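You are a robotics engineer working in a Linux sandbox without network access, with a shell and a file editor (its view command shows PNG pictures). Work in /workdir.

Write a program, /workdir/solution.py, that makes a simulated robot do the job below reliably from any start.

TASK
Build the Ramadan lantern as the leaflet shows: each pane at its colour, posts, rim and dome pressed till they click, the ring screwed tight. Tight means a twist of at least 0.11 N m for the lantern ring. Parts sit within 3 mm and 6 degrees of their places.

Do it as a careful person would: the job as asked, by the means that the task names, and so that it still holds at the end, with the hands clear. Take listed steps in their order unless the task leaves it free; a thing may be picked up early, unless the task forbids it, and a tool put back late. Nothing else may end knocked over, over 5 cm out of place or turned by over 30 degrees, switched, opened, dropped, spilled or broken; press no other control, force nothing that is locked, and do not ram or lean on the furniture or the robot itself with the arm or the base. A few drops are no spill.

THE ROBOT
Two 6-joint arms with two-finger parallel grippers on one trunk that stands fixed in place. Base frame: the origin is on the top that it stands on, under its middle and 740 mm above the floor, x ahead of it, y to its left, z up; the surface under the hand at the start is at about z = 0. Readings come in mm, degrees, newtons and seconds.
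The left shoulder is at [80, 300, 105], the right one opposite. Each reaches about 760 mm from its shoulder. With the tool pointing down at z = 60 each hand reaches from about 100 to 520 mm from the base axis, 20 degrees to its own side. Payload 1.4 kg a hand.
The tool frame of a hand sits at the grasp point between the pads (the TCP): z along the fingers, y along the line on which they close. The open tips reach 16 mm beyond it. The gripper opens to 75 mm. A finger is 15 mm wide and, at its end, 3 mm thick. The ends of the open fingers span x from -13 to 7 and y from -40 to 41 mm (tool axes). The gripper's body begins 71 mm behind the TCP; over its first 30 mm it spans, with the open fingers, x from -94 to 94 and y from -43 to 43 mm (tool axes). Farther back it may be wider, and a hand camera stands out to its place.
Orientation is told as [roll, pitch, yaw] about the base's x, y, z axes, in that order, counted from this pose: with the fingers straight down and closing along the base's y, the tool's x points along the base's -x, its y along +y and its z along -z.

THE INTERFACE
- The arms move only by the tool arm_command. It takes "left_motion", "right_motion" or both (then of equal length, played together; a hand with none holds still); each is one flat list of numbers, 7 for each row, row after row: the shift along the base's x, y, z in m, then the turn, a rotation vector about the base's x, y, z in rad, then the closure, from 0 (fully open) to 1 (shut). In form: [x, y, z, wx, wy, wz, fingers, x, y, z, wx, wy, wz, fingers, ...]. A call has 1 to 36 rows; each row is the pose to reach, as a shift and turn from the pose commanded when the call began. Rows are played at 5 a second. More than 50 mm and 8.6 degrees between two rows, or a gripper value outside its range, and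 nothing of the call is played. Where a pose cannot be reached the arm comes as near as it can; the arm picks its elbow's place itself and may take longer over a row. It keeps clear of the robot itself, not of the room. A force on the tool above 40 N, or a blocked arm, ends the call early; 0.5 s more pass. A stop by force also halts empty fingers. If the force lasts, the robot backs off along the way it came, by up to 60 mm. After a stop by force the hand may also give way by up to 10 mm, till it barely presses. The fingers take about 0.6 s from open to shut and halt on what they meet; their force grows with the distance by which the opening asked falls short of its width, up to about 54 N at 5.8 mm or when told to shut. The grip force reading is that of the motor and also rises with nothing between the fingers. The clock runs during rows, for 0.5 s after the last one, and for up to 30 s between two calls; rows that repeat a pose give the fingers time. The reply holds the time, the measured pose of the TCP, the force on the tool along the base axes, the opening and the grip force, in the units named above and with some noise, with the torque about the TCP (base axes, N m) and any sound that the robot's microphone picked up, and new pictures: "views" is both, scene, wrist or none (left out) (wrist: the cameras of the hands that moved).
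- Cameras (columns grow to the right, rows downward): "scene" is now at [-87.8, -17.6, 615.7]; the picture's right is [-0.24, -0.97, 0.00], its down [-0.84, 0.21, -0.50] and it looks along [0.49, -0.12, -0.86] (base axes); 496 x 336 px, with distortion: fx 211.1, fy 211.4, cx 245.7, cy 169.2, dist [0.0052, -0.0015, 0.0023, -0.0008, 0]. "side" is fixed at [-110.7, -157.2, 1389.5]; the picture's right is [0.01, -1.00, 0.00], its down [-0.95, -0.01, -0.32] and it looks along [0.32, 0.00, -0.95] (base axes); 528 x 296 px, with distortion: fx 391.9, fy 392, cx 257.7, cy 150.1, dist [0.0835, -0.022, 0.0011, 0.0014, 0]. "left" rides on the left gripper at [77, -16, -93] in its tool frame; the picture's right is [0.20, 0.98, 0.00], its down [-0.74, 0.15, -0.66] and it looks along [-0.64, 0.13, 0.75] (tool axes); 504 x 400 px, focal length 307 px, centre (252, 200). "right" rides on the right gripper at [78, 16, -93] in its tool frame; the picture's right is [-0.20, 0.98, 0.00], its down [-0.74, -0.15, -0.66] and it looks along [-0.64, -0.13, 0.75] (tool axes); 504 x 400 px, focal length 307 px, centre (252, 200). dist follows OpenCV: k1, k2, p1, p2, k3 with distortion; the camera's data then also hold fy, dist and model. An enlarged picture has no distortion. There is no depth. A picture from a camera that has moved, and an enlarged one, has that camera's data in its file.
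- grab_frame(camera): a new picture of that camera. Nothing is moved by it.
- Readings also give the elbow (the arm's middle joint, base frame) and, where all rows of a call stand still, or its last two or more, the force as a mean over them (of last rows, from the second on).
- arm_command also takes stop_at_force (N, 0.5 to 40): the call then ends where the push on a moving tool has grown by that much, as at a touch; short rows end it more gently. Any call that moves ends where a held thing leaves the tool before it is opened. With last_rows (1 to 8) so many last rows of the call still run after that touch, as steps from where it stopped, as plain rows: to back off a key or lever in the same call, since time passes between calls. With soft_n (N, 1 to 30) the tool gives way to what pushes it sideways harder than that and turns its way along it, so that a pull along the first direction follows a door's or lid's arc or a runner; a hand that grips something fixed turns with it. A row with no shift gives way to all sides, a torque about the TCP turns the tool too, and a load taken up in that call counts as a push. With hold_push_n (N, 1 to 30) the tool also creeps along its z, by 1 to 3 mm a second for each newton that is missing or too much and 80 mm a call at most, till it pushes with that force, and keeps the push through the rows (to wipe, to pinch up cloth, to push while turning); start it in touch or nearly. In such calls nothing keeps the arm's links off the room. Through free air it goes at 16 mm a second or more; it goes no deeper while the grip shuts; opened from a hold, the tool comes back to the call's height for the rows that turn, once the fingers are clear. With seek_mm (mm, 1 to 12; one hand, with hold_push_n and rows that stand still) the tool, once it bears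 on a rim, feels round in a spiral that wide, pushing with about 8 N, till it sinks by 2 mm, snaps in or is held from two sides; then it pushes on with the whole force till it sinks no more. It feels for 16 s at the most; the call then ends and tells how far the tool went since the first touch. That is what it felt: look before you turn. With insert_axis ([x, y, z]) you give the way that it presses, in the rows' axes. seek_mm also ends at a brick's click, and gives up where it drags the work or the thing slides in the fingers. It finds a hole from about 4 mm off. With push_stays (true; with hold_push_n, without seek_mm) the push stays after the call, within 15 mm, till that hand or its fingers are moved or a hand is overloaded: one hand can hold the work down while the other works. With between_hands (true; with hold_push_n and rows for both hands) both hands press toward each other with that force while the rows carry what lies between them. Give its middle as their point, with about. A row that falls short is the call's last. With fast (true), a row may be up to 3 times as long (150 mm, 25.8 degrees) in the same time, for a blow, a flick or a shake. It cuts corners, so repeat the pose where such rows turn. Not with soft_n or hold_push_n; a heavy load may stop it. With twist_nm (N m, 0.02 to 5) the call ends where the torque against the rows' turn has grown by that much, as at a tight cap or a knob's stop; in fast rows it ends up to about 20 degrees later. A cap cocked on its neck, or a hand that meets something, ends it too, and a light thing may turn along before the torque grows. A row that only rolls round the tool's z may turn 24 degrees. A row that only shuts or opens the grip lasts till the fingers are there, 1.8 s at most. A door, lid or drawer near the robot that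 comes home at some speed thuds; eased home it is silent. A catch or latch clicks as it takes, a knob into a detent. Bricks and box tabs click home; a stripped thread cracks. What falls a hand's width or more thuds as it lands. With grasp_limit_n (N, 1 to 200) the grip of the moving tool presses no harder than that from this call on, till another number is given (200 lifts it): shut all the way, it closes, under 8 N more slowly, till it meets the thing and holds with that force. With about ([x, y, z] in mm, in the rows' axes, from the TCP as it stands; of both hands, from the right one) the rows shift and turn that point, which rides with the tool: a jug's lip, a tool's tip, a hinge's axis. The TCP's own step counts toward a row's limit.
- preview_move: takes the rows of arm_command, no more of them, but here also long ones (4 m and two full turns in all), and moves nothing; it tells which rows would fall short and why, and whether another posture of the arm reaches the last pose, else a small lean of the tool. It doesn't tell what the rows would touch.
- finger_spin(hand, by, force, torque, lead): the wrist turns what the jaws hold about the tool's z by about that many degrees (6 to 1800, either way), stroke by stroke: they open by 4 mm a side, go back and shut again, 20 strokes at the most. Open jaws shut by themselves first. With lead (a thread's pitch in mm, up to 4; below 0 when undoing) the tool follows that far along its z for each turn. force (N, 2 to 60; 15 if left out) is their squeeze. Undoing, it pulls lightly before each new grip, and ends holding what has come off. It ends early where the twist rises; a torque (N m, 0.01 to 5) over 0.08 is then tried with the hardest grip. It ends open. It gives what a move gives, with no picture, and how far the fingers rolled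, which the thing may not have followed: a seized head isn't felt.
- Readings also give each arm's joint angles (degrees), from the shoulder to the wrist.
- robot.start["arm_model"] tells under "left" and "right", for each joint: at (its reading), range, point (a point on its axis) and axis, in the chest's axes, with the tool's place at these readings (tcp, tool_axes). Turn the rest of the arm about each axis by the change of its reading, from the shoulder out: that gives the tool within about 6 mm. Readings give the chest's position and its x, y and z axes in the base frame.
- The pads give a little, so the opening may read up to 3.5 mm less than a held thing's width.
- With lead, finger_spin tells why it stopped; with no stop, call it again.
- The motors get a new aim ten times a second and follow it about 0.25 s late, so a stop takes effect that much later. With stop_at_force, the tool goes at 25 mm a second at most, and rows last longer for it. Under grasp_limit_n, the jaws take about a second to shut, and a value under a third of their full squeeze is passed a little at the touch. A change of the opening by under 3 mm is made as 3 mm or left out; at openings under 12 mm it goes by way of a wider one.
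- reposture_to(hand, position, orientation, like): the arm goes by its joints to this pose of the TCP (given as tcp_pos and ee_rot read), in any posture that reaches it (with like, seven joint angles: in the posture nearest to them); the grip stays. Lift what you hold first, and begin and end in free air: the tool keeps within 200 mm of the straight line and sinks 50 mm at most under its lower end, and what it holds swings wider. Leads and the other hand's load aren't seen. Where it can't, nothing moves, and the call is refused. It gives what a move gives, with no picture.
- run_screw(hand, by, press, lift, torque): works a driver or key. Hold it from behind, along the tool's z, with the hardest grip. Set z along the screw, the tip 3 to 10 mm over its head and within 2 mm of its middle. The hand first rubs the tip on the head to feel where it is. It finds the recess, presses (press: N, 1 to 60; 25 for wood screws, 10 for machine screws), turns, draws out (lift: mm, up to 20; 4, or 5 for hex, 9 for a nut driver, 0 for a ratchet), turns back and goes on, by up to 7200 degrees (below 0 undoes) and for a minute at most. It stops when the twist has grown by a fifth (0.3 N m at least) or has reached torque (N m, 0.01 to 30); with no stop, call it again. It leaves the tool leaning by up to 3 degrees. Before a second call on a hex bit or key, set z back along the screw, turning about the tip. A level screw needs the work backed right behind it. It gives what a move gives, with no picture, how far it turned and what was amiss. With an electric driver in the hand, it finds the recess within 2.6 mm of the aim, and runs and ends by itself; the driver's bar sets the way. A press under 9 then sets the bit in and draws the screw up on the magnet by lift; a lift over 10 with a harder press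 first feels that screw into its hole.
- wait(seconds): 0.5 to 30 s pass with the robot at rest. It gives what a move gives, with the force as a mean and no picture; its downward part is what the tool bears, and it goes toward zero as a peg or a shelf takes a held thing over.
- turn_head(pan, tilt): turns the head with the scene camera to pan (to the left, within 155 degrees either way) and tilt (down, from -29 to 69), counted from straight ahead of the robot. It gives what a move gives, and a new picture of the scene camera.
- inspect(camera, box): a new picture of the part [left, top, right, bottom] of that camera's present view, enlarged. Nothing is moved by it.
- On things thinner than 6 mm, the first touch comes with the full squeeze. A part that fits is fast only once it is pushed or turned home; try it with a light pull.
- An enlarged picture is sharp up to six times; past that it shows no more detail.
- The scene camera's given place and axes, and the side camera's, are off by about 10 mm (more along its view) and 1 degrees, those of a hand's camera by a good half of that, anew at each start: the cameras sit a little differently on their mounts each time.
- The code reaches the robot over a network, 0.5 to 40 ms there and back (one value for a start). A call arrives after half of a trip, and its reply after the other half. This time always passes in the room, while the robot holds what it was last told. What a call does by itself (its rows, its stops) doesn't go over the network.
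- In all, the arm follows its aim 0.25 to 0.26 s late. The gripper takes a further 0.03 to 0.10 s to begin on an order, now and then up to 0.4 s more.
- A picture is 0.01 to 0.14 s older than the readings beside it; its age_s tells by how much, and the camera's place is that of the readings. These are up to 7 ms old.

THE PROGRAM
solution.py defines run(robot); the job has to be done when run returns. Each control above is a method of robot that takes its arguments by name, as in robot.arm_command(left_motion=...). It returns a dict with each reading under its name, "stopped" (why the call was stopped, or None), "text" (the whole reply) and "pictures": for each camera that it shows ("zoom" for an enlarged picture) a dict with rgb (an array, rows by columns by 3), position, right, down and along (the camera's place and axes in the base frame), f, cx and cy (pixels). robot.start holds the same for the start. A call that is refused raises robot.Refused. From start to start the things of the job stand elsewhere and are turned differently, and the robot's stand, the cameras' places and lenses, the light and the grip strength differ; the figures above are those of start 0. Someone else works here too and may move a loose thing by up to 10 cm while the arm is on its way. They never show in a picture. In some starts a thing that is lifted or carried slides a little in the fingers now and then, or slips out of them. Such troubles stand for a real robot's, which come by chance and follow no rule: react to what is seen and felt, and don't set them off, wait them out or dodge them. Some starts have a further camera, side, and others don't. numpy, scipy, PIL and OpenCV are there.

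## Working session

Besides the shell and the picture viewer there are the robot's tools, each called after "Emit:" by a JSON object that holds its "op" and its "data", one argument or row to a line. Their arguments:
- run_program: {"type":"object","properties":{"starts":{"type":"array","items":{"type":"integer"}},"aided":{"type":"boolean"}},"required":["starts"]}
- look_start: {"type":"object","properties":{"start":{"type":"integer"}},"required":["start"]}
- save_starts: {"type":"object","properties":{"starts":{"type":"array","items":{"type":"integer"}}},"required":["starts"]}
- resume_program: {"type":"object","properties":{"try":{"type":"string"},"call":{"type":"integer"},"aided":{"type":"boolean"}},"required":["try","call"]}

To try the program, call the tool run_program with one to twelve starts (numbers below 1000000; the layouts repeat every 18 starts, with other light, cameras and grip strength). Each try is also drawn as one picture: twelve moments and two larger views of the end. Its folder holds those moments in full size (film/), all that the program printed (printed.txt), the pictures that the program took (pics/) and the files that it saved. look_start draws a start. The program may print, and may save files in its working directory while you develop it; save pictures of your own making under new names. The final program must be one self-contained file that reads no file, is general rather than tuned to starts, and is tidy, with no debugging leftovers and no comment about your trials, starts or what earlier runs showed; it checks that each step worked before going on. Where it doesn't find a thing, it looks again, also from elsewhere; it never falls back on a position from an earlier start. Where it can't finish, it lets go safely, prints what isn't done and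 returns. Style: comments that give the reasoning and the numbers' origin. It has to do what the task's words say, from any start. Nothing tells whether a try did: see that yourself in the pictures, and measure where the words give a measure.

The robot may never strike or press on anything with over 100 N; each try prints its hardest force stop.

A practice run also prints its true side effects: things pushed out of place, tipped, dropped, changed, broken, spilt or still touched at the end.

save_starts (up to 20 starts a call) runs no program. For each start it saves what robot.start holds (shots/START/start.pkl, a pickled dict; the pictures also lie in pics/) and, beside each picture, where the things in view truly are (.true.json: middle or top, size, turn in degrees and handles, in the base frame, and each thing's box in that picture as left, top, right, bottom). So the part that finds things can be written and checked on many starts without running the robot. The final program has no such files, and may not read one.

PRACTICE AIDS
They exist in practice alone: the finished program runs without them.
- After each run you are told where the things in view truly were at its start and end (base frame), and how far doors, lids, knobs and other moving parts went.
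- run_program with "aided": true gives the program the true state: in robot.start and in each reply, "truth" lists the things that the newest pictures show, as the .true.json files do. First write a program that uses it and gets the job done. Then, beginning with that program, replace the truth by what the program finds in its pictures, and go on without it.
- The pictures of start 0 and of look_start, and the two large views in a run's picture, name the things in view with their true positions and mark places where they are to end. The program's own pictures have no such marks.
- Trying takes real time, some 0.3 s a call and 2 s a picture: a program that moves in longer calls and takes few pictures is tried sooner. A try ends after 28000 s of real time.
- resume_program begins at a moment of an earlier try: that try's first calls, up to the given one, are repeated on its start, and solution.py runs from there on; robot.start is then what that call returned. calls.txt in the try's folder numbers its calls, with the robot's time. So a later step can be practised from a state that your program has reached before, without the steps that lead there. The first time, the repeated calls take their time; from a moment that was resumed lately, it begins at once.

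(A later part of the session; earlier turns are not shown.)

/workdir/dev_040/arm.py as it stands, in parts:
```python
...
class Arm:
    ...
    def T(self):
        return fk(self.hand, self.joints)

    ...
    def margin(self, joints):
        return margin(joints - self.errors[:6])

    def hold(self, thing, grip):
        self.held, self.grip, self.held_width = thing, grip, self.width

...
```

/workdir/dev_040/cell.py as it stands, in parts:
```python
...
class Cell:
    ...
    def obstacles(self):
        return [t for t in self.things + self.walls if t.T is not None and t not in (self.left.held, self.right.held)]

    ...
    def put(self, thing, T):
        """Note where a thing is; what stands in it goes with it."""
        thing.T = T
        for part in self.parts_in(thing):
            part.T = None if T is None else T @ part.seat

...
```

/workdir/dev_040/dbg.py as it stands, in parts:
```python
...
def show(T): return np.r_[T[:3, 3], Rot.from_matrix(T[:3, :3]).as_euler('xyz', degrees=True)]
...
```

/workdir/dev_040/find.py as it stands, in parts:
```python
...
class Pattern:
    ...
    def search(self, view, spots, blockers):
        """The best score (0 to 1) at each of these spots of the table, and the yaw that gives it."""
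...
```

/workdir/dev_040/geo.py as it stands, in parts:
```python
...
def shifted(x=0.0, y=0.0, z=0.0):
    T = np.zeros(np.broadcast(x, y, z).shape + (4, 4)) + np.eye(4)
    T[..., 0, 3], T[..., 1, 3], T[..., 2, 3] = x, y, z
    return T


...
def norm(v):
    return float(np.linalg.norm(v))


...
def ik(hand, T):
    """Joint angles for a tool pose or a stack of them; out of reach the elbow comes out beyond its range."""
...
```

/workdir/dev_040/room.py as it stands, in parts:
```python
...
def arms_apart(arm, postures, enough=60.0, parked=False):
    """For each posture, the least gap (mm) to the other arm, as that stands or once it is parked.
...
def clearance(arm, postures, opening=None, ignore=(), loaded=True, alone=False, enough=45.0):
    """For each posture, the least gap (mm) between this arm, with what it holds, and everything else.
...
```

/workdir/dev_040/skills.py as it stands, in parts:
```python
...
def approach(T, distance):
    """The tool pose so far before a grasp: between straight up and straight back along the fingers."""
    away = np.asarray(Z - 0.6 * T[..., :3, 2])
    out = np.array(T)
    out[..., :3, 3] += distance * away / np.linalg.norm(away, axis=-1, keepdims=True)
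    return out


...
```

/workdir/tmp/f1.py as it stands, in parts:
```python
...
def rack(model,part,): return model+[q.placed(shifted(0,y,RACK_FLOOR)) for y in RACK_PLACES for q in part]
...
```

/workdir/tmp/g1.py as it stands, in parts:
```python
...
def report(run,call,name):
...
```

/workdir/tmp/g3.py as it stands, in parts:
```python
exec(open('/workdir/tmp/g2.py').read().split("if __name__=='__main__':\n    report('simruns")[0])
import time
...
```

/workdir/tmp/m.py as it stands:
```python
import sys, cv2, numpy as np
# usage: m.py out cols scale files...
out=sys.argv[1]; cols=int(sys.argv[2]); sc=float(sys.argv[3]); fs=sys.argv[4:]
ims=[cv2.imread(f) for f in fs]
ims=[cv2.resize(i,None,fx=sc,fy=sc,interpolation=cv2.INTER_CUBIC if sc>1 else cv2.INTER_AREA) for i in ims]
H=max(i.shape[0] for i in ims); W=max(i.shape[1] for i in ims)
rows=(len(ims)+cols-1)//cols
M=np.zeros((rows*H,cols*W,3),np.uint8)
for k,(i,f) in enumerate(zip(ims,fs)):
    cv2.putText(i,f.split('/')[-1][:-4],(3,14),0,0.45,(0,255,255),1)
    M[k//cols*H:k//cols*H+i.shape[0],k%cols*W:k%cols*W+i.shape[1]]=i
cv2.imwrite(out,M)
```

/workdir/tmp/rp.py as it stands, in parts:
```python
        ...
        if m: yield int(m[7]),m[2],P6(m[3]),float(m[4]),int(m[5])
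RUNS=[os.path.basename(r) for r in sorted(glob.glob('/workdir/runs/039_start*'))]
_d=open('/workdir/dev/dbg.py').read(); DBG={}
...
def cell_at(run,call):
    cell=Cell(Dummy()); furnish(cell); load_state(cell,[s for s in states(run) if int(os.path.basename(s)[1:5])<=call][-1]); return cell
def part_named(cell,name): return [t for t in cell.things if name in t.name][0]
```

```bash
cd /workdir; cat > tmp/g2.py <<'E'
import sys; sys.argv=sys.argv[:1]
exec(open('/workdir/tmp/g1.py').read().split("if __name__")[0])
def states(run): return sorted(glob.glob(f'/workdir/{run}/s0*.pkl')+glob.glob(f'/workdir/{run}/s1*.pkl')) or sorted(glob.glob(f'/workdir/runs/{run}/s[01]*.pkl'))
def whyl(arm,q,opening=None,ignore=()):
    out={}
    for t in arm.cell.obstacles():
        if t not in ignore: out[t.name]=min(out.get(t.name,99),clearance(arm,q,opening,[o for o in arm.cell.obstacles() if o is not t],alone=True)[0])
    out['self/floor']=clearance(arm,q,opening,arm.cell.obstacles(),alone=True)[0]
    out['other']=arms_apart(arm,q)[0]
    return [(k,round(float(v),1)) for k,v in sorted(out.items(),key=lambda kv:kv[1])[:3]]
def layout(c):
    for t in c.things+c.walls:
        if t.T is not None and t.holder is None and t.name!='mast': print(' ',t.name,show(t.T).round(0)[[0,1,5]],end=';')
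    print()
E
sed -i "s#glob.glob(f'/workdir/runs/039_start\*')#glob.glob('/workdir/runs/'+os.environ.get('R','041')+'_start*')#; s#glob.glob('/workdir/runs/039_start\*')#glob.glob('/workdir/runs/'+os.environ.get('R','041')+'_start*')#" tmp/rp.py
grep "wall \|see .* candle\|=====.*candle\|see .*pane rack" runs/041_start64/log.txt | sed -n 7,20p | cut -c1-150; grep -m24 " pull " runs/041_start64/log.txt | tr '\n' ' ' | cut -c1-600; echo; grep -h "c.* wall " runs/041_start*/log.txt | awk '$3=="0.00"||$3=="-1.00"||$3=="1.00"||$3=="-2.00"||$3=="2.00"||$3=="-3.00"||$3=="-4.00"{print $1,$3,$4}' | grep -v "^c1[5-7]" | tr '\n' ';'
```

```text
c76 wall 0.00 544.00 39.47 
c76 wall 91.00 478.00 57.29 
c76 wall -90.00 652.00 20.37 
c77 see scene pane rack [441.6 277.5 -4.1 1.2 0.5 6.8] [10 4.7 -4.1 1.2 0.5 2.2] 0.85 366 #23@77
c78 see scene pane rack [428.1 397.3 -2.8 -1.2 -0.8 -173.3] [-4.6 -4.8 -2.8 -1.2 -0.8 1.] 0.44 197 #24@78
c85 see scene candle [511.6 203.6 -1 0 -0.1 19.] [-0.46 -0.25 -0.99 0.02 -0.15 -0.] 0.83 25 #31@85
c89 see scene candle [510.5 203.2 -0 0 -0 19.] [-0.08 0.02 -0.03 0.02 -0.03 0.] 0.83 25 #33@89
c109 see scene candle [510.6 203.3 -0 0 -0 19.] [-0.06 0.04 -0.04 0.04 -0.03 0.] 0.83 25 #43@109
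c153 ===== set_part candle 0 246.70 
c155 see scene candle [508.5 203.4 -0.5 0 -0 19.] [-1.92 0.8 -0.49 0.04 -0.05 0.] 0.83 24 #60@155
c161 see left candle [497.1 210.5 -3 0.6 0.5 19.] [-10.4 11.3 -3 0.6 0.5 0.] 0.93 55 #65@161
c163 see left candle [501 207.9 -5.3 0.9 0.9 19.1] [2.9 -3.7 -2.3 0.2 0.4 -0.] 0.97 84 #66@163
c165 see left pane rack [430.8 279.3 -4.8 1.4 1.3 6.4] [-7.1 4.6 -4.8 1.4 1.3 -0.3] 0.76 358 #67@165
c165 ===== set_part candle 1 261.40 
c163 ===== pull pane rack 0 258.30  c163 pull 26 90 -inf  c163 pull 26 120 -inf  c163 pull 26 150 -inf  c163 pull 26 180 -inf  c163 pull 26 210 -inf  c163 pull 26 240 -inf  c163 pull 26 270 -inf  c163 pull 36 90 -inf  c163 pull 36 120 -inf  c163 pull 36 150 -inf  c163 pull 36 180 -inf  c163 pull 36 210 -inf  c163 pull 36 240 -inf  c163 pull 36 270 -inf  c163 ===== pull pane rack 1 258.30  c165 pull 26 90 -inf  c165 pull 26 120 -inf  c165 pull 26 150 -inf  c165 pull 26 180 -inf  c165 pull 26 210 -inf  c165 pull 26 240 -inf  c165 pull 26 270 -inf  c165 pull 36 90 -inf  

c33 0.00 546.00;c50 0.00 546.00;c67 0.00 546.00;c84 0.00 546.00;c41 0.00 548.00;c77 1.00 550.00;c31 -1.00 534.00;c47 -1.00 534.00;c63 -1.00 534.00;c79 -1.00 534.00;c31 1.00 550.00;c47 1.00 550.00;c63 1.00 552.00;c79 1.00 550.00;c31 0.00 530.00;c47 0.00 530.00;c63 0.00 530.00;c79 0.00 530.00;c51 0.00 554.00;c40 0.00 548.00;c76 0.00 544.00;c53 1.00 558.00;c51 -1.00 552.00;c39 0.00 490.00;c77 0.00 508.00;c53 -3.00 550.00;c40 0.00 536.00;c65 0.00 536.00;c90 0.00 536.00;c115 0.00 536.00;
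```

```bash
cd /workdir; grep -l leant runs/041_start*/log.txt; cat > tmp/e2.py <<'E'
import re,glob,sys,numpy as np
np.set_printoptions(precision=0,suppress=True,linewidth=200)
for r in sorted(glob.glob('/workdir/runs/0[34][19]_start*')):
    if '031' in r: continue
    try: T0=eval(open(r+'/truth.txt').readline().split(' ',1)[1])
    except Exception: continue
    seen={}
    for l in open(r+'/truth.txt'):
        for n,c,*_ in eval(l.split(' ',1)[1]): seen.setdefault(n,[]).append(c)
        if len(seen)>8 and int(l.split()[0])>100: break
    out={}
    for l in open(r+'/log.txt'):
        m=re.match(r'c(\d+) see (\w+) (candle|\w+ pane|post|crown|rim) \[(.*?)\] \[.*?\] ([\d.]+) (\d+)',l)
        if m and float(m[5])>0.6:
            p=np.array(m[4].split(),float)[:3]; n=m[3]; key=[k for k in seen if n in k]
            if not key: continue
            C=np.array(seen[key[0]])[:40]; d=p[:2]-C[:,:2]; d=d[np.argmin(np.linalg.norm(d,axis=1))]
            if np.linalg.norm(d)<24: out.setdefault(m[2][0]+' '+n.split()[-1],[]).append(np.r_[d,p[2]-(5 if n[-4:] in('pane','post') else 0)])
    print(r[-11:],'; '.join('%s %s'%(k,np.median(v,0)) for k,v in sorted(out.items()) if k.split()[1] in('pane','post') or k in('s candle','s crown','r crown')).replace('.','').replace('  ',' '))
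E
python3 tmp/e2.py
```

```text
039_start36 l pane [ 6 1 -0]; r crown [-0 -6 -0]; r post [ 7 -10 -3]; s candle [11 0 -0]; s crown [ 3 -3 0]
039_start37 l pane [-4 -1 -2]; l post [-3 -3 -3]; r post [-5 -7 -4]; s candle [ 4 -4 0]; s crown [-8 -2 1]
039_start39 l pane [-5 13 -2]; l post [-2 10 -3]; s candle [-4 8 3]; s crown [9 5 0]
039_start40 l pane [-10 -18 -1]; l post [ 1 20 -1]; r post [ 9 14 -0]; s candle [ 0 18 -0]
039_start41 s candle [14 -4 -0]; s crown [-1 -8 3]
039_start42 s candle [ 9 -2 -0]; s crown [ 4 -4 1]
039_start43 l pane [-1 5 -4]; l post [ 4 0 -3]; r crown [-5 -4 -1]; r post [ 2 -6 -2]; s candle [10 -0 0]; s crown [ 3 -3 -0]
039_start45 
039_start46 l post [-2 8 -5]; r post [-2 -2 -5]; s candle [-1 6 0]; s crown [1 1 0]
039_start49 l pane [ 1 11 -3]; l post [-16 -7 -4]; r post [ -8 -18 -5]; s candle [11 0 1]; s crown [7 2 0]
039_start51 l pane [-7 8 -1]; l post [ 1 6 -1]; r post [ 4 -0 -4]; s candle [-0 9 1]; s crown [ 7 -1 1]
039_start53 l post [ 2 4 -3]; r crown [-1 -1 -1]; r post [ 2 -1 -3]; s candle [5 7 0]; s crown [3 1 0]
041_start55 
041_start56 l pane [-7 10 -2]; l post [-0 11 -1]; r crown [ 5 3 -2]; r post [ 3 3 -7]; s candle [-4 7 0]; s crown [13 5 0]
041_start58 
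041_start59 
041_start61 
041_start62 l pane [ 9 1 -0]; l post [ 4 -1 -0]; r crown [-7 -3 -2]; r post [ 6 -6 -1]; s candle [ 4 2 -0]; s crown [ 2 -0 0]
041_start64 l post [-7 9 -5]; r crown [-8 -2 -1]; r post [-4 -2 -6]; s candle [-6 5 -0]; s crown [-2 1 0]
041_start65 l pane [-2 12 -4]; l post [ 3 10 -4]; r crown [ 4 0 -6]; r post [ 6  1 -17]; s candle [ 2 5 -0]; s crown [10 3 0]
041_start66 l pane [-8 4 -4]; l post [-3 4 -3]; r post [ 1 -1 -3]; s candle [6 0 0]; s crown [-0 3 1]
041_start67 l pane [ 3 11 -4]; l post [ 7 9 -6]; r post [ 8 -5 -4]; s candle [11 -0 -2]; s crown [8 1 0]
041_start68 l pane [ 3 -12 -4]; l post [ -7 -14 -5]; r post [ -6 -19 -5]; s candle [13 -9 -1]
041_start70 
```

```bash
cd /workdir; cat > tmp/g5.py <<'E'
exec(open('/workdir/tmp/g2.py').read())
c=cell_at('041_start64',165); layout(c); rack=c.racks[0]; candle=part_named(c,'candle')
for dx in (0,-26,-36,-45):
    c.put(rack,rack.home@shifted(dx)); a=c.left; hold=candle.hold
    P=((candle.T@candle.alike)[:,None]@hold.poses).reshape(-1,4,4); q=ik('left',P); ok=a.margin(q)>2
    r=np.min([clearance(a,ik('left',T),hold.opening,[candle],loaded=False,alone=True) for T in (P[ok],approach(P[ok],40),shifted(z=30)@P[ok])],0); k=np.argmax(r)
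    print(dx,r[k].round(1),show(P[ok][k]).round(),[whyl(a,ik('left',T),hold.opening,[candle]) for T in (P[ok][k],approach(P[ok][k],40))])
print(show(rack.home))
report('041_start65',960,'crown'); layout(cell_at('041_start65',960))
E
python3 tmp/g5.py; grep "crown" runs/041_start65/log.txt | tail -22 | head -12 | cut -c1-150
```

```text
  base [193.  -9. -66.];  candle [501. 208.  19.];  rim [275. 135.  32.];  dome [ 337. -249.   16.];  crown [ 324. -411.  -46.];  ring [ 253. -470. -159.];  pane rack [431. 279.   6.];  post rack [446.  -5.  -1.];  leaflet [ 427. -355.    0.];  stand [ 427. -355.    0.];  wall [540.   0.   0.];  wall [ -8. 474.  91.];  wall [   0. -648.  -90.];
0 -11.9 [499. 210.  49. 155.  18.  56.] [[('blue pane', -11.9), ('green pane', -11.8), ('wall', -6.9)], [('blue pane', -7.5), ('wall', -4.2), ('green pane', 0.4)]]
-26 -5.8 [ 498.  209.   48. -165.   48. -180.] [[('blue pane', -5.8), ('wall', -0.7), ('green pane', 1.4)], [('green pane', 5.1), ('blue pane', 8.0), ('wall', 11.1)]]
-36 -2.0 [ 498.  210.   48. -158.   47. -175.] [[('wall', -2.0), ('blue pane', -1.9), ('green pane', -0.4)], [('green pane', 9.1), ('wall', 9.6), ('blue pane', 10.4)]]
-45 5.9 [ 499.  209.   49. -156.    9.  -97.] [[('blue pane', 5.9), ('wall', 6.6), ('post', 8.0)], [('wall', 13.2), ('blue pane', 15.1), ('green pane', 25.9)]]
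[438.35 275.5    0.     0.     0.     6.75]
== 041_start65 crown [ 335.59 -313.78   -5.68   -1.48    0.97  -36.1 ] base [ 228.53   19.03   -0.83   -0.71   -3.19 -118.51] place [236.13  27.75 201.74] [('stand', array([ 440., -403.])), ('wall', array([554.,  10.])), ('wall', array([-15., 416.])), ('wall', array([  12., -700.]))]
left take [-inf -inf -inf -inf] goal [26. 26. 25. 25.]
    margin -5.202162245775476
left take [-inf -inf -inf] goal [-inf -inf -inf]
    margin -5.202162245775476
right take [-inf -inf -inf -inf] goal [17. 25. 26. 26.]
    best room -1.6 [-15. -18. 153.   9.  25.  30.] [('mast', np.float64(-1.6)), ('base', np.float64(-1.6)), ('candle', np.float64(-1.6))]
right take [-inf -inf -inf] goal [-inf -inf -inf]
    best room -2.0 [ -3.   4. 126.  39.   6.  26.] [('mast', np.float64(-2.0)), ('base', np.float64(-2.0)), ('candle', np.float64(-2.0))]
  base [ 229.   19. -119.];  crown [ 336. -314.  -36.];  ring [ 257. -405.  139.];  pane rack [ 452.  209. -177.];  post rack [457. -51.   1.];  leaflet [ 440. -403.    1.];  stand [ 440. -403.    1.];  wall [554.  10.   1.];  wall [-15. 416.  92.];  wall [  12. -700.  -89.];
c947 TROUBLE crown no hand can take the crown make_room:1982 < fetch:2035 < set_crown:2116 < set_part:2320 < guarded:2437 
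c947 ===== set_part crown 3 1259.50 
c949 see right crown [335.7 -313.7 -5.6 -1.5 0.9 -36.1] [-0.02 0.01 0.09 0 -0.01 -0.] 1.00 116 #430@949
c951 see scene crown [344.6 -312.7 -3.6 -1.5 0.8 -36.1] [6.5 6 2.3 -0 -0.1 -0.] 0.98 47 #432@951
c952 grasp crown -inf 
c954 see right crown [335.8 -313.7 -5.3 -1.4 0.9 -36.1] [0.1 0.05 0.24 0.04 -0.03 -0.] 1.00 116 #434@954
c954 grasp crown -inf 
c954 grasp crown -inf 
c956 see right crown [336.6 -313.6 -5 -1.4 0.9 -36.1] [0.56 0.56 0.37 0.02 -0.05 -0.] 1.00 116 #435@956
c956 grasp crown -inf 
c956 TROUBLE crown no hand can take the crown make_room:1982 < fetch:2035 < set_crown:2116 < set_part:2320 < guarded:2437 
c956 ===== set_part crown 4 1264.10 
```

```bash
cd /workdir; cat tmp/f.sh; sed -n '/===== set_part post 0/,$p' runs/041_start67/log.txt | grep -v "^c[0-9]*   \( \|far\)\|see scene\|route\|^c[0-9]* *#\| lantern " | awk '/=====/{n++} n>=5' | cut -c1-150 | head -90
```

```text
#!/bin/bash
# f.sh run_start from-pattern count [exclude]
grep -v "^c[0-9]*    #" /workdir/runs/$1/log.txt | awk "/$2/{f=1} f" | grep -v "${4:-see scene\|  far \| lantern \[}" | cut -c1-${W:-150} | head -$3; echo
c614 ===== set_part post 0 805.50 
c619 grasp post 26.27 left [-7.6 0 107.2 180 42 180.] [-38.1 16.7 95.3 31.8 22.9 26.9] 
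c621 see left post [453 60.4 -0.6 0.9 1 -3.3] [0.3 2 -2.6 0.1 1 -0.] 1.00 122 #280@621
c623 see left post [453.1 60 -0.7 0.9 1.6 -3.3] [0.12 -0.4 -0.04 -0.01 0.63 -0.01] 1.00 155 #281@623
c626 at grasp [0.97 0.87 -0.07 -0.13 0.18 0.28] 
c627 closed 2.70 59.50 
c628 lifted 2.70 
c630 watch 0 124 [0.47 0.06 -0.88] 1.17 0.25 
c632 held 0 [-0.71 -0.14 1.18] [0.4 -0.22 -0.35] 0.99 95 rel [-65.1 2.4 47.1 -1.2 -0.2 89.6] 
c635 held 0 [-0.11 -0.02 0.1] [0.02 -0.03 -0.02] 1.00 58 rel [-59.1 0.5 39.3 0.2 0.2 90.1] 
c636 hover 3.25 [0.19 -0.54 -0.39 -0.01 -0.04 0.16] 
c638 held 0 [0.21 -0 0.35] [0.03 -0.02 -0.03] 1.00 56 rel [-56 0.9 39.9 0 -0 90.] 
c640 hover 1.50 [0.17 0.08 1.89 -0.12 -0.21 0.09] 
c641 peck [0 0.] -0.77 [5.5 -2.4 1 -0.3 -1 -0.2] [-1 -0.2 4.8] 
c642 rub 1.60 -1.25 [6.4 -1.2 0.3 -0.2 -1.1 0.] [-0.2 -1.2 5.2] 
c643 rub 3.20 -0.20 [6.9 -0.7 0.2 -0.4 -1.3 0.2] [-0.3 -0.5 2.3] 
c647 held 0 [0.15 -0.02 0.01] [-0.83 1.26 0.78] 1.00 56 rel [-59.3 -1.9 38.9 1.2 1.1 89.5] 
c649 hover 4.08 [-2.7 1.7 -1.2 0.4 0.6 0.] 
c651 held 0 [-0.3 -0.05 -0.03] [-0.1 0.11 0.1] 0.98 55 rel [-58.4 -2.2 39.6 0.5 0.8 89.8] 
c653 hover 3.29 [-1.71 1.59 -1.73 0.26 0.4 0.03] 
c655 held 0 [0.16 -0.04 0.26] [-0.15 0.26 0.15] 1.00 55 rel [-58.4 -2 38.6 0.5 0.6 89.8] 
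c657 hover 3.73 [-1.23 1.33 1.88 0.08 -0.13 -0.01] 
c658 peck [0 0.] 6.38 [-2.6 2 -5.6 0.5 0.6 -0.] [-0.2 0.7 0.8] 
c659 press 4 False [-0.74 0.71 1.17 0.19 0.31 -0.09] [-1.1 0.4 7.1] 2.70 
c660 press 12 False [0.65 1.01 0.43 0.19 0.25 -0.07] [0.4 1.2 13.8] 2.70 
c662 held 0 [0.05 -0.03 -0.03] [-0.61 0.91 0.6] 1.00 49 rel [-59.4 -0.2 30.2 0.9 1.2 90.1] 
c663 press 18 False [-0.6 5.7 -3.8 1.3 1.7 0.5] [1.3 0.9 18.4] 2.70 
c665 held 0 [-0.09 -0.11 0.04] [0.14 -0.18 -0.12] 0.98 50 rel [-60.6 1.7 30.4 0.8 1.3 90.4] 
c666 press 25 False [3.7 3.6 -0.2 0.6 0.9 0.5] [1.8 0 24.2] 2.70 
c671 held 0 [-0.06 -0.04 -0.19] [-0.22 0.36 0.22] 0.98 50 rel [-53.1 -2.7 35.7 0.3 0.4 89.6] 
c673 hover 6.00 [-0.56 0.77 0.45 0.17 0.01 -0.33] 
c675 held 0 [0.08 0.01 0.09] [0.03 -0.01 -0.03] 0.98 54 rel [-54.5 0.2 41 0.2 0 89.6] 
c675 hover 0.64 [0.16 0.62 0.02 0.19 0.01 -0.42] 
c676 peck [2.5 0.] 6.78 [-2 -3 -5.4 0.1 0.3 -0.] [0.2 1.5 -0.2] 
c677 press 4 False [-2 -3.3 1.3 0.5 0.3 -0.1] [0.4 0.1 6.3] 2.70 
c678 press 12 False [-2.1 -3.3 -1.2 0.8 0.4 -0.2] [1 1 12.5] 2.70 
c680 held 0 [0.02 -0.03 -0.] [-0.17 0.26 0.17] 1.00 47 rel [-54.7 -2 29 0.8 0.6 90.] 
c681 press 18 False [-1.2 -0 -2.9 1.3 0.5 0.4] [2.3 0.7 18.1] 2.70 
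c683 held 0 [0.02 -0.04 0.01] [-0.09 0.15 0.1] 1.00 49 rel [-55.8 -0.4 29.3 1.3 0.7 90.4] 
c684 press 25 False [2.5 -0 -2.5 1.6 0.4 1.] [4 -0.7 22.9] 2.70 
c689 held 0 [0.14 -0.05 0.03] [-0.31 0.51 0.32] 1.00 51 rel [-55.4 0.7 37.3 0.2 0.3 89.7] 
c691 hover 4.57 [-1.46 0.78 -0.16 -0.06 0.12 0.11] 
c693 held 0 [-0.01 -0.04 0.04] [-0.03 0.07 0.03] 0.98 52 rel [-59.5 1 39.5 0.1 0.2 90.1] 
c695 hover 2.61 [2.4 1.9 0.5 -0.1 -0.2 0.5] 
c696 peck [-1.2 2.2] 5.72 [0.3 0.9 -4.5 0.2 0.2 -0.3] [0.7 -0.3 1.3] 
c697 press 4 False [-3.4 0.8 -3.3 0.9 0.9 -0.8] [0.7 0.7 5.6] 3.10 
c698 press 12 False [-3.2 1.6 -5.1 1.3 1 -1.] [2 0.3 11.7] 3.10 
c700 held 0 [0.03 0.05 -0.07] [-0.32 0.45 0.32] 0.94 44 rel [-59.4 -3 25.6 1.6 1.6 89.2] 
c705 held 0 [-0.1 -0.08 0.12] [-0.17 0.25 0.19] 0.89 48 rel [-56.4 -3.2 40.4 0.4 0.2 89.5] 
c707 hover 1.73 [-0.83 -0.98 0.18 -0.12 -0.08 -0.21] 
c708 peck [-1.3 -2.2] 7.79 [-1.3 2.4 -6.8 0.2 0 0.3] [-0.4 0.8 -0.3] 
c709 press 4 False [-14 12.2 -17.3 2.3 2.9 0.4] [-0.9 0.9 0.5] 3.10 
c711 TROUBLE post the post finds no way into its place pecks:1742 < <genexpr>:2065 < set_post:2065 < set_part:2320 < guarded:2437 
c711 ===== set_part post 1 915.60 
c717 watch 78 127 [-0.3 0.89 -0.34] 1.08 0.33 
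c721 held 0 [1.56 -0.44 -1.59] [0.21 1.05 -0.16] 0.66 60 rel [-67.3 -4.9 44.7 -0.4 1.1 105.3] 
c721 held -3 [1.68 -0.49 -1.96] [-0.05 1.19 0.13] 0.58 54 rel [-69 -0.8 45.1 -0 -1.8 105.7] 
c721 held 3 [1.31 -0.4 -1.46] [0.46 0.91 -0.5] 0.68 70 rel [-65.5 -9.1 44.7 -0.9 4 105.] 
c721 held -6 [2.5 -0.4 -1.9] [-0.08 1.3 0.13] 0.46 41 rel [-70.2 3.4 44.9 -0 -4.7 106.] 
c721 held 6 [1.13 -0.3 -0.88] [0.73 1.11 -0.93] 0.75 76 rel [-63.6 -13.5 44.8 -1.4 7.2 104.5] 
c721 held -9 [2 -0.4 -2.7] [-0.12 1.72 0.16] 0.34 36 rel [-71.7 7.6 46.5 0 -7.2 106.1] 
c721 held 9 [-2.4 -0.3 -2.9] [1.02 1.82 -1.51] 0.84 82 rel [-61.9 -17.6 49.3 -2.1 10.9 103.8] 
c725 held 0 [-0.33 0.02 -0.14] [-0.02 0.01 0.02] 1.00 40 rel [-59.9 -2.3 38.7 0.4 0.3 105.1] 
c727 hover 4.81 [-0.5 3 -2.2 0.8 0.1 0.] 
c730 held 0 [0.18 0.14 -0.06] [-0.18 0.31 0.26] 0.95 39 rel [-59.3 -1.7 38.9 1.2 0.4 104.9] 
c732 hover 3.96 [-1.6 2.8 -0.3 0.4 0.1 0.] 
c735 held 0 [-0.06 -0.03 0.12] [-0.12 0.22 0.19] 0.95 40 rel [-59.4 -2.8 40.4 0.7 0.3 104.9] 
c737 hover 4.14 [-2.3 3.8 -1.8 0.8 0.5 -0.2] 
c738 peck [0 0.] 5.98 [-0.7 3.8 -5.6 0.8 0.3 0.2] [-0.4 1.2 1.8] 
c739 press 4 False [0.1 3.7 1.7 0.8 -0 0.4] [-0.4 1.2 6.] 3.10 
c740 press 12 False [1.4 3.8 1.1 0.9 -0.3 0.6] [1.2 1.2 13.2] 3.10 
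c743 held 0 [-0.17 -0.04 -0.04] [-0.14 0.28 0.22] 1.00 35 rel [-61.2 0.2 30.9 1.1 0 105.6] 
c744 press 18 False [2.9 6.9 -1.2 1.6 -0.3 1.1] [2.1 0.7 17.2] 3.10 
c747 held 0 [-0.1 -0.03 -0.01] [-0.1 0.2 0.16] 1.00 34 rel [-64 0.9 28.6 1.8 -0.1 106.] 
c753 held 0 [-0.09 0.06 -0.19] [-0.16 0.33 0.25] 1.00 40 rel [-58.3 -0.9 39.6 1 0.3 104.7] 
c755 hover 2.53 [-0.91 1.81 -1.21 0.55 0.11 -0.08] 
c756 peck [0 0.] 4.35 [-0.5 2.4 -3.6 0.3 0.2 0.1] [-0.7 0.6 0.9] 
c757 press 4 False [0.6 0.8 0.45 -0.09 0.3 0.21] [0.8 0.3 5.2] 3.10 
c758 press 12 False [3.7 0.8 -0.3 -0.6 0.2 0.8] [3.1 -0.1 12.9] 3.10 
c761 held 0 [-0.26 0.12 -0.43] [-0.16 0.32 0.25] 0.76 26 rel [-58.7 2.6 29.9 -0.3 0.5 105.7] 
c761 held -3 [-0.22 0.23 -0.62] [-0.23 0.4 0.3] 0.71 24 rel [-60.2 7.1 30.2 -0.2 -2.4 105.9] 
c761 held 3 [-0.24 -0.01 -0.15] [-0.09 0.22 0.17] 1.00 34 rel [-57.1 -1.9 29.8 -0.4 3.4 105.5] 
c762 press 18 False [2.6 6.3 -5 -0.2 3.6 1.9] [4.6 -0.7 15.3] 3.10 
c765 held 0 [-0.14 -0.28 0.45] [0.08 -0.13 -0.1] 0.89 31 rel [-62.9 1.8 24.8 -0.2 3.5 106.8] 
c771 held 0 [-0.46 0.32 -1.07] [-0.3 0.67 0.49] 0.85 35 rel [-55.4 -1.2 42.2 0.6 0.7 105.] 
c773 hover 2.28 [-0.4 1.8 -2.2 0.5 0 0.2] 
c774 peck [2.5 0.] 3.02 [-0.3 -0.2 -3.1 0.5 0.2 0.] [-1.7 0.8 -0.2] 
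c775 press 4 False [-2 -0.2 -2.8 0.6 1 -0.3] [0.4 0.9 4.1] 3.10 
c776 press 12 False [-1.5 0.6 -3.6 0.7 1.2 -0.3] [1.6 0.4 11.6] 3.10 
c779 held 0 [-0 -0.02 0.04] [-0.05 0.13 0.1] 0.74 25 rel [-56.9 -1.5 26 0.8 1.3 104.6] 
```

```bash
cd /workdir; sed -n '/^c626/,/^c666/p' runs/041_start67/log.txt | grep "lantern \|far\|#" | cut -c1-100 | head -24; cat tmp/tr.py; grep "^6[3-6][0-9] " runs/041_start67/joints.txt | cut -d' ' -f1-7 | head -12
```

```text
c631 lantern [-0.4 -1.95 -0.39] [0.15 0.11 -0.26] 0.97 63 
c632   far scene [1.66 -1.97 -0.24] 0.79 141 
c632    #282@631
c632    #283@632
c634 lantern [0.06 -0.99 -0.22] [0.06 0.01 -0.09] 0.91 58 
c635   far scene [1.73 -0.85 0.1] 0.76 145 
c635    #284@634
c635    #285@635
c637 lantern [-0.09 -0.43 -0.01] [0.02 -0.08 0.01] 0.88 58 
c638   far scene [1.86 -0.32 0.1] 0.78 145 
c638    #286@637
c638    #287@638
c646 lantern [-0.06 0.59 -0.34] [-0.07 0.11 0.02] 0.84 54 
c647   far scene [1.87 -0.79 0.23] 0.80 150 
c647    #288@646
c647    #289@647
c650 lantern [0.05 -0.37 -0.12] [0.03 -0 0.05] 0.88 57 
c651   far scene [1.71 -0.36 0.37] 0.78 147 
c651    #290@650
c651    #291@651
c654 lantern [0.25 0.19 -0.09] [-0.02 -0.02 0.02] 0.83 52 
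c655   far scene [1.44 -0.49 0.35] 0.77 145 
c655    #292@654
c655    #293@655
import sys,ast
run,name,a,b=sys.argv[1],sys.argv[2],int(sys.argv[3]),int(sys.argv[4]); last=None
for l in open(f'/workdir/runs/{run}/truth.txt'):
    c,r=l.split(' ',1)
    if a<=int(c)<=b:
        t=[(x[0],x[1],x[2]) for x in eval(r) if any(n in x[0] for n in name.split(','))]
        s=' '.join('%s %s %s'%(x[0].split()[-1],x[1],x[2]) for x in t)
        if s!=last and s: print(c,s); last=s
630 -65.9 -18.8 120.0 40.9 20.4 25.0
633 -68.5 -16.6 119.8 40.9 23.5 27.3
636 -69.0 -16.8 119.8 40.9 23.5 27.7
639 -68.9 -17.6 119.8 41.0 23.4 27.6
640 -68.8 -17.2 119.9 41.3 23.4 27.6
641 -69.0 -17.0 121.0 38.7 23.6 27.2
642 -68.4 -17.3 121.1 38.7 23.5 27.1
643 -68.5 -17.4 121.5 38.4 23.6 27.2
644 -68.2 -17.4 120.5 39.4 23.3 26.8
645 -69.2 -16.9 120.4 40.5 23.3 27.1
648 -68.8 -18.3 121.4 39.7 23.3 27.6
649 -68.6 -18.1 121.2 39.9 23.1 27.6
```

```bash
cd /workdir/runs/041_start67; python3 ../../tmp/m.py /workdir/tmp/o.png 3 0.9 v284.jpg v285.jpg v286.jpg v292.jpg v296.jpg v298.jpg; cd /workdir; python3 tmp/tr.py 041_start67 base,post 630 712 | python3 -c "
import sys,re
for l in sys.stdin:
    c=l.split()[0]; v=re.findall(r'(\w+) \[(.*?)\]',l); b=[x for n,x in v if n=='base']; p=[x for n,x in v if n=='post' and float(x.split(',')[0])<300 and float(x.split(',')[1])>0 and float(x.split(',')[1])<80]
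    print(c,b,p)" | head -30
```

```text
630 ['180.0, -19.0, 19.0'] ['218.0, 36.0, 95.0']
633 ['180.0, -19.0, 19.0'] ['212.0, 31.0, 88.0']
636 ['180.0, -19.0, 19.0'] ['210.0, 29.0, 89.0']
639 ['180.0, -19.0, 19.0'] ['210.0, 29.0, 92.0']
640 ['180.0, -19.0, 19.0'] ['210.0, 30.0, 91.0']
641 ['180.0, -19.0, 19.0'] ['211.0, 28.0, 87.0']
642 ['180.0, -19.0, 19.0'] ['212.0, 28.0, 87.0']
643 ['180.0, -19.0, 19.0'] ['212.0, 29.0, 87.0']
644 ['180.0, -19.0, 19.0'] ['213.0, 30.0, 91.0']
645 ['180.0, -19.0, 19.0'] ['208.0, 32.0, 88.0']
648 ['180.0, -19.0, 19.0'] ['207.0, 33.0, 88.0']
649 ['180.0, -19.0, 19.0'] ['207.0, 32.0, 88.0']
652 ['180.0, -19.0, 19.0'] ['207.0, 33.0, 88.0']
653 ['180.0, -19.0, 19.0'] ['207.0, 32.0, 88.0']
657 ['180.0, -19.0, 19.0'] ['207.0, 33.0, 91.0']
658 ['180.0, -19.0, 19.0'] ['207.0, 33.0, 80.0']
659 ['180.0, -19.0, 19.0'] ['208.0, 33.0, 79.0']
660 ['180.0, -19.0, 19.0'] ['208.0, 32.0, 79.0']
663 ['180.0, -19.0, 19.0'] ['209.0, 32.0, 79.0']
666 ['180.0, -19.0, 19.0'] ['211.0, 32.0, 79.0']
667 ['180.0, -19.0, 19.0'] ['212.0, 31.0, 79.0']
669 ['180.0, -19.0, 19.0'] ['199.0, 31.0, 86.0']
672 ['180.0, -19.0, 19.0'] ['203.0, 31.0, 91.0']
673 ['180.0, -19.0, 19.0'] ['202.0, 31.0, 91.0']
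676 ['180.0, -19.0, 19.0'] ['201.0, 32.0, 81.0']
677 ['180.0, -19.0, 19.0'] ['200.0, 32.0, 79.0']
678 ['180.0, -19.0, 19.0'] ['200.0, 31.0, 79.0']
681 ['180.0, -19.0, 19.0'] ['201.0, 31.0, 79.0']
684 ['180.0, -19.0, 19.0'] ['203.0, 30.0, 79.0']
685 ['180.0, -19.0, 19.0'] ['204.0, 29.0, 78.0']
```

View /workdir/tmp/o.png

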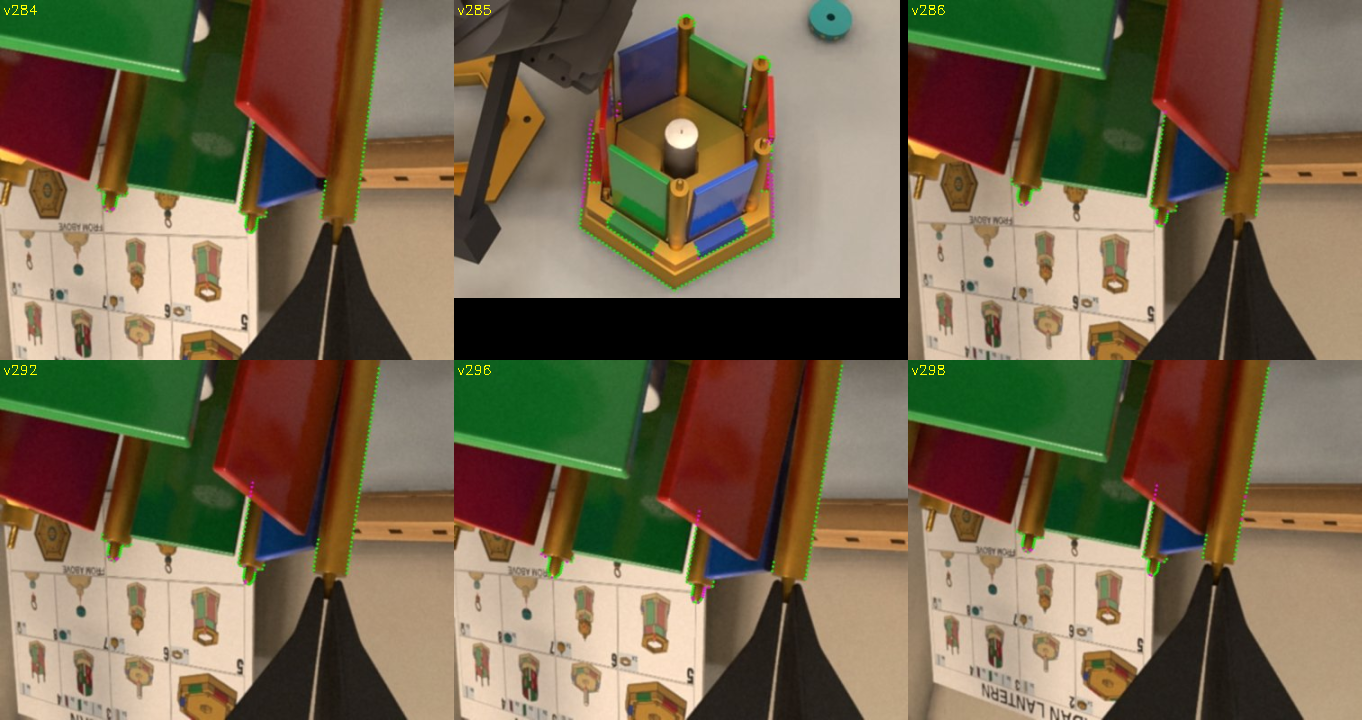

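```bash
cd /workdir; cat > tmp/e3.py <<'E'
import re,glob,sys,numpy as np
for r in sorted(glob.glob('/workdir/runs/%s_start*'%sys.argv[1])):
    txt=open(r+'/log.txt').read().split('=====')
    out=[]
    for s in txt:
        m=re.match(r' set_part (.*?) (\d) ',s)
        if not m or not re.search(sys.argv[2],m[1]): continue
        g=re.findall(r'grasp .*? [\d.-]+ (\w)\w+ \[\S+ \S+ \S+ (\S+) (\S+)',s)
        w=re.findall(r'watch (\d+) \d+ \[.*?\] \S+ (\S+)',s); p=re.findall(r'press (\d+) True',s); lf=re.findall(r'LEFT .*? \[(.*?)\]',s)
        out.append('%s%s%s w%s p%d r%d %s%s'%('' if m[2]=='0' else '+',g[-1][0] if g else '-',g[-1][2].rstrip('.') if g else '', ('S' if w[-1][0]=='0' else 'H')+w[-1][1][:3] if w else '-',s.count(' peck '),s.count(' rub '),p[-1]+'N' if p else '',' FAIL' if 'TROUBLE' in s else ''))
    if out: print(r[-7:],' | '.join(out))
E
python3 tmp/e3.py 041 post; python3 tmp/e3.py 041 pane; python3 tmp/e3.py 041 'candle|rim|dome|crown|ring'
```

```text
start56 l50 wS1.0 p1 r0 12N | r20 wS0.6 p1 r2 12N | r20 wH1.0 p3 r2 12N | r25 wH1.0 p1 r1 12N | r25 wH1.0 p1 r2 12N | l20 wS1.0 p1 r0 12N
start62 l50 wH1.0 p1 r0 12N | r20 wS1.0 p1 r0 12N | r25 wH1.0 p1 r1 12N | r25 wS1.0 p1 r0 12N | l20 wS0.5 p1 r0 12N | l20 wS1.0 p1 r2 12N
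start64 l42 wH1.0 p2 r0 12N | r20 wS1.0 p1 r0 12N | r20 wH1.0 p5 r6 12N | l20 wS0.9 p1 r0 12N | l20 wS0.5 p1 r0  FAIL | +- wS0.5 p1 r0 12N | l20 wS1.0 p1 r0 12N
start65 l50 wH1.0 p1 r0 4N | r20 w- p0 r0  FAIL | +r20 wH1.0 p1 r0 4N | r20 wS1.0 p1 r0 12N | r25 wH1.0 p1 r0 12N | r25 wH1.0 p1 r1 4N | l20 w- p0 r0  FAIL | +l20 wS1.0 p5 r10  FAIL | +- wS1.0 p3 r4 18N
start66 r15 wS0.9 p1 r0 12N | r20 wS1.0 p1 r1 12N | r20 wH1.0 p1 r0 4N | r25 wS1.0 p2 r0 12N | l20 wS0.5 p1 r0  FAIL | +- wH0.5 p1 r0 12N FAIL | +- w- p0 r0  | l20 wS1.0 p1 r2 18N
start67 l50 wH1.0 p1 r2 12N | l42 wH1.0 p1 r0 4N | l42 wH1.0 p1 r0 4N | r42 wS1.0 p1 r0 12N | l42 wS0.2 p5 r2  FAIL | +- wH0.3 p5 r0  FAIL | +- wH1.0 p0 r0  FAIL | +- w- p0 r0  FAIL | +- w- p0 r0  FAIL
start68 l50 wH1.0 p4 r3 12N | r20 wS0.4 p1 r0 12N | r20 wH1.0 p1 r0 12N | r20 wS1.0 p1 r2 12N | l25 wS0.5 p1 r0 12N | r25 wS1.0 p3 r2 12N
start56 l30 wS1.0 p1 r0  | l25 wH1.0 p1 r0  | l30 wS1.0 p1 r2  | l30 wH1.0 p1 r0  | l30 wS1.0 p1 r0  | l30 wH0.3 p1 r0 
start62 l25 wH1.0 p1 r0  | l25 wS1.0 p1 r0  | l25 wH1.0 p1 r0  | l25 wS1.0 p1 r0  | l25 wS1.0 p3 r4  | l25 wS0.7 p5 r10  FAIL | +- wH0.5 p1 r0 
start64 l25 wH1.0 p1 r0  | l25 wS1.0 p1 r0  | l15 wH1.0 p1 r0  | l15 wS1.0 p1 r0  | l15 wH1.0 p1 r0  | l15 wS0.7 p2 r2 
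start65 l25 wH1.0 p1 r0  | l20 wH1.0 p1 r0  | l20 wS1.0 p1 r0  | l20 wH1.0 p1 r0  | l20 wS1.0 p1 r0  | l20 wS1.0 p3 r0 
start66 l25 wH1.0 p1 r2  | l40 wS1.0 p1 r2  | l25 wH1.0 p1 r0  | l25 wS1.0 p1 r0  | l40 wS1.0 p1 r0  | l30 wH0.5 p1 r1 
start67 l25 wS1.0 p3 r0  | l25 wS1.0 p1 r0  | l15 wS0.9 p1 r0  | l15 wS1.0 p2 r0  | l15 wH1.0 p1 r0  | l20 wS0.8 p4 r4 
start68 l30 wH1.0 p1 r0  | l35 wS1.0 p1 r0  | l25 wH1.0 p1 r0  | l25 wS1.0 p1 r0  | l35 wS1.0 p1 r0  | l25 wH0.5 p1 r0 
start56 l0 wH1.0 p1 r0  | l20 wH1.0 p1 r0  | r30 wS1.0 p1 r1 27N | r35 wH1.0 p2 r2  | r90 wS0.9 p0 r0 
start62 l9.7 wH1.0 p1 r0  | l20 wH1.0 p1 r0  | l30 wH1.0 p1 r0 34N | r30 wH0.9 p1 r0  | r90 wS0.7 p0 r0 
start64 - w- p0 r0  | +- w- p0 r0  | +- w- p0 r0  | +l9.1 w- p0 r0  | +l9.1 w- p0 r0  | l20 wH1.0 p1 r0  | r30 wH1.0 p1 r0 27N | r30 wH0.8 p1 r0  | r90 wH1.0 p0 r0 
start65 l0 wH1.0 p1 r0  | r20 w- p0 r0  FAIL | +r20 wH1.0 p1 r1  | r30 wS1.0 p1 r0 27N | r35 w- p0 r0  FAIL | +- w- p0 r0  FAIL | +- w- p0 r0  FAIL | +- w- p0 r0  FAIL | +- w- p0 r0  FAIL
start66 l0 wH1.0 p1 r0  | l20 wH1.0 p1 r1  | r30 wS1.0 p1 r0 34N | l30 wH0.7 p1 r0  | r90 wS1.0 p0 r0  FAIL | +- wS0.8 p0 r0 
start67 r0 wH1.0 p1 r0 
start68 l10 wH1.0 p1 r0  | l20 wH1.0 p1 r0  FAIL | +- w- p0 r0  FAIL | +- w- p0 r0 
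```

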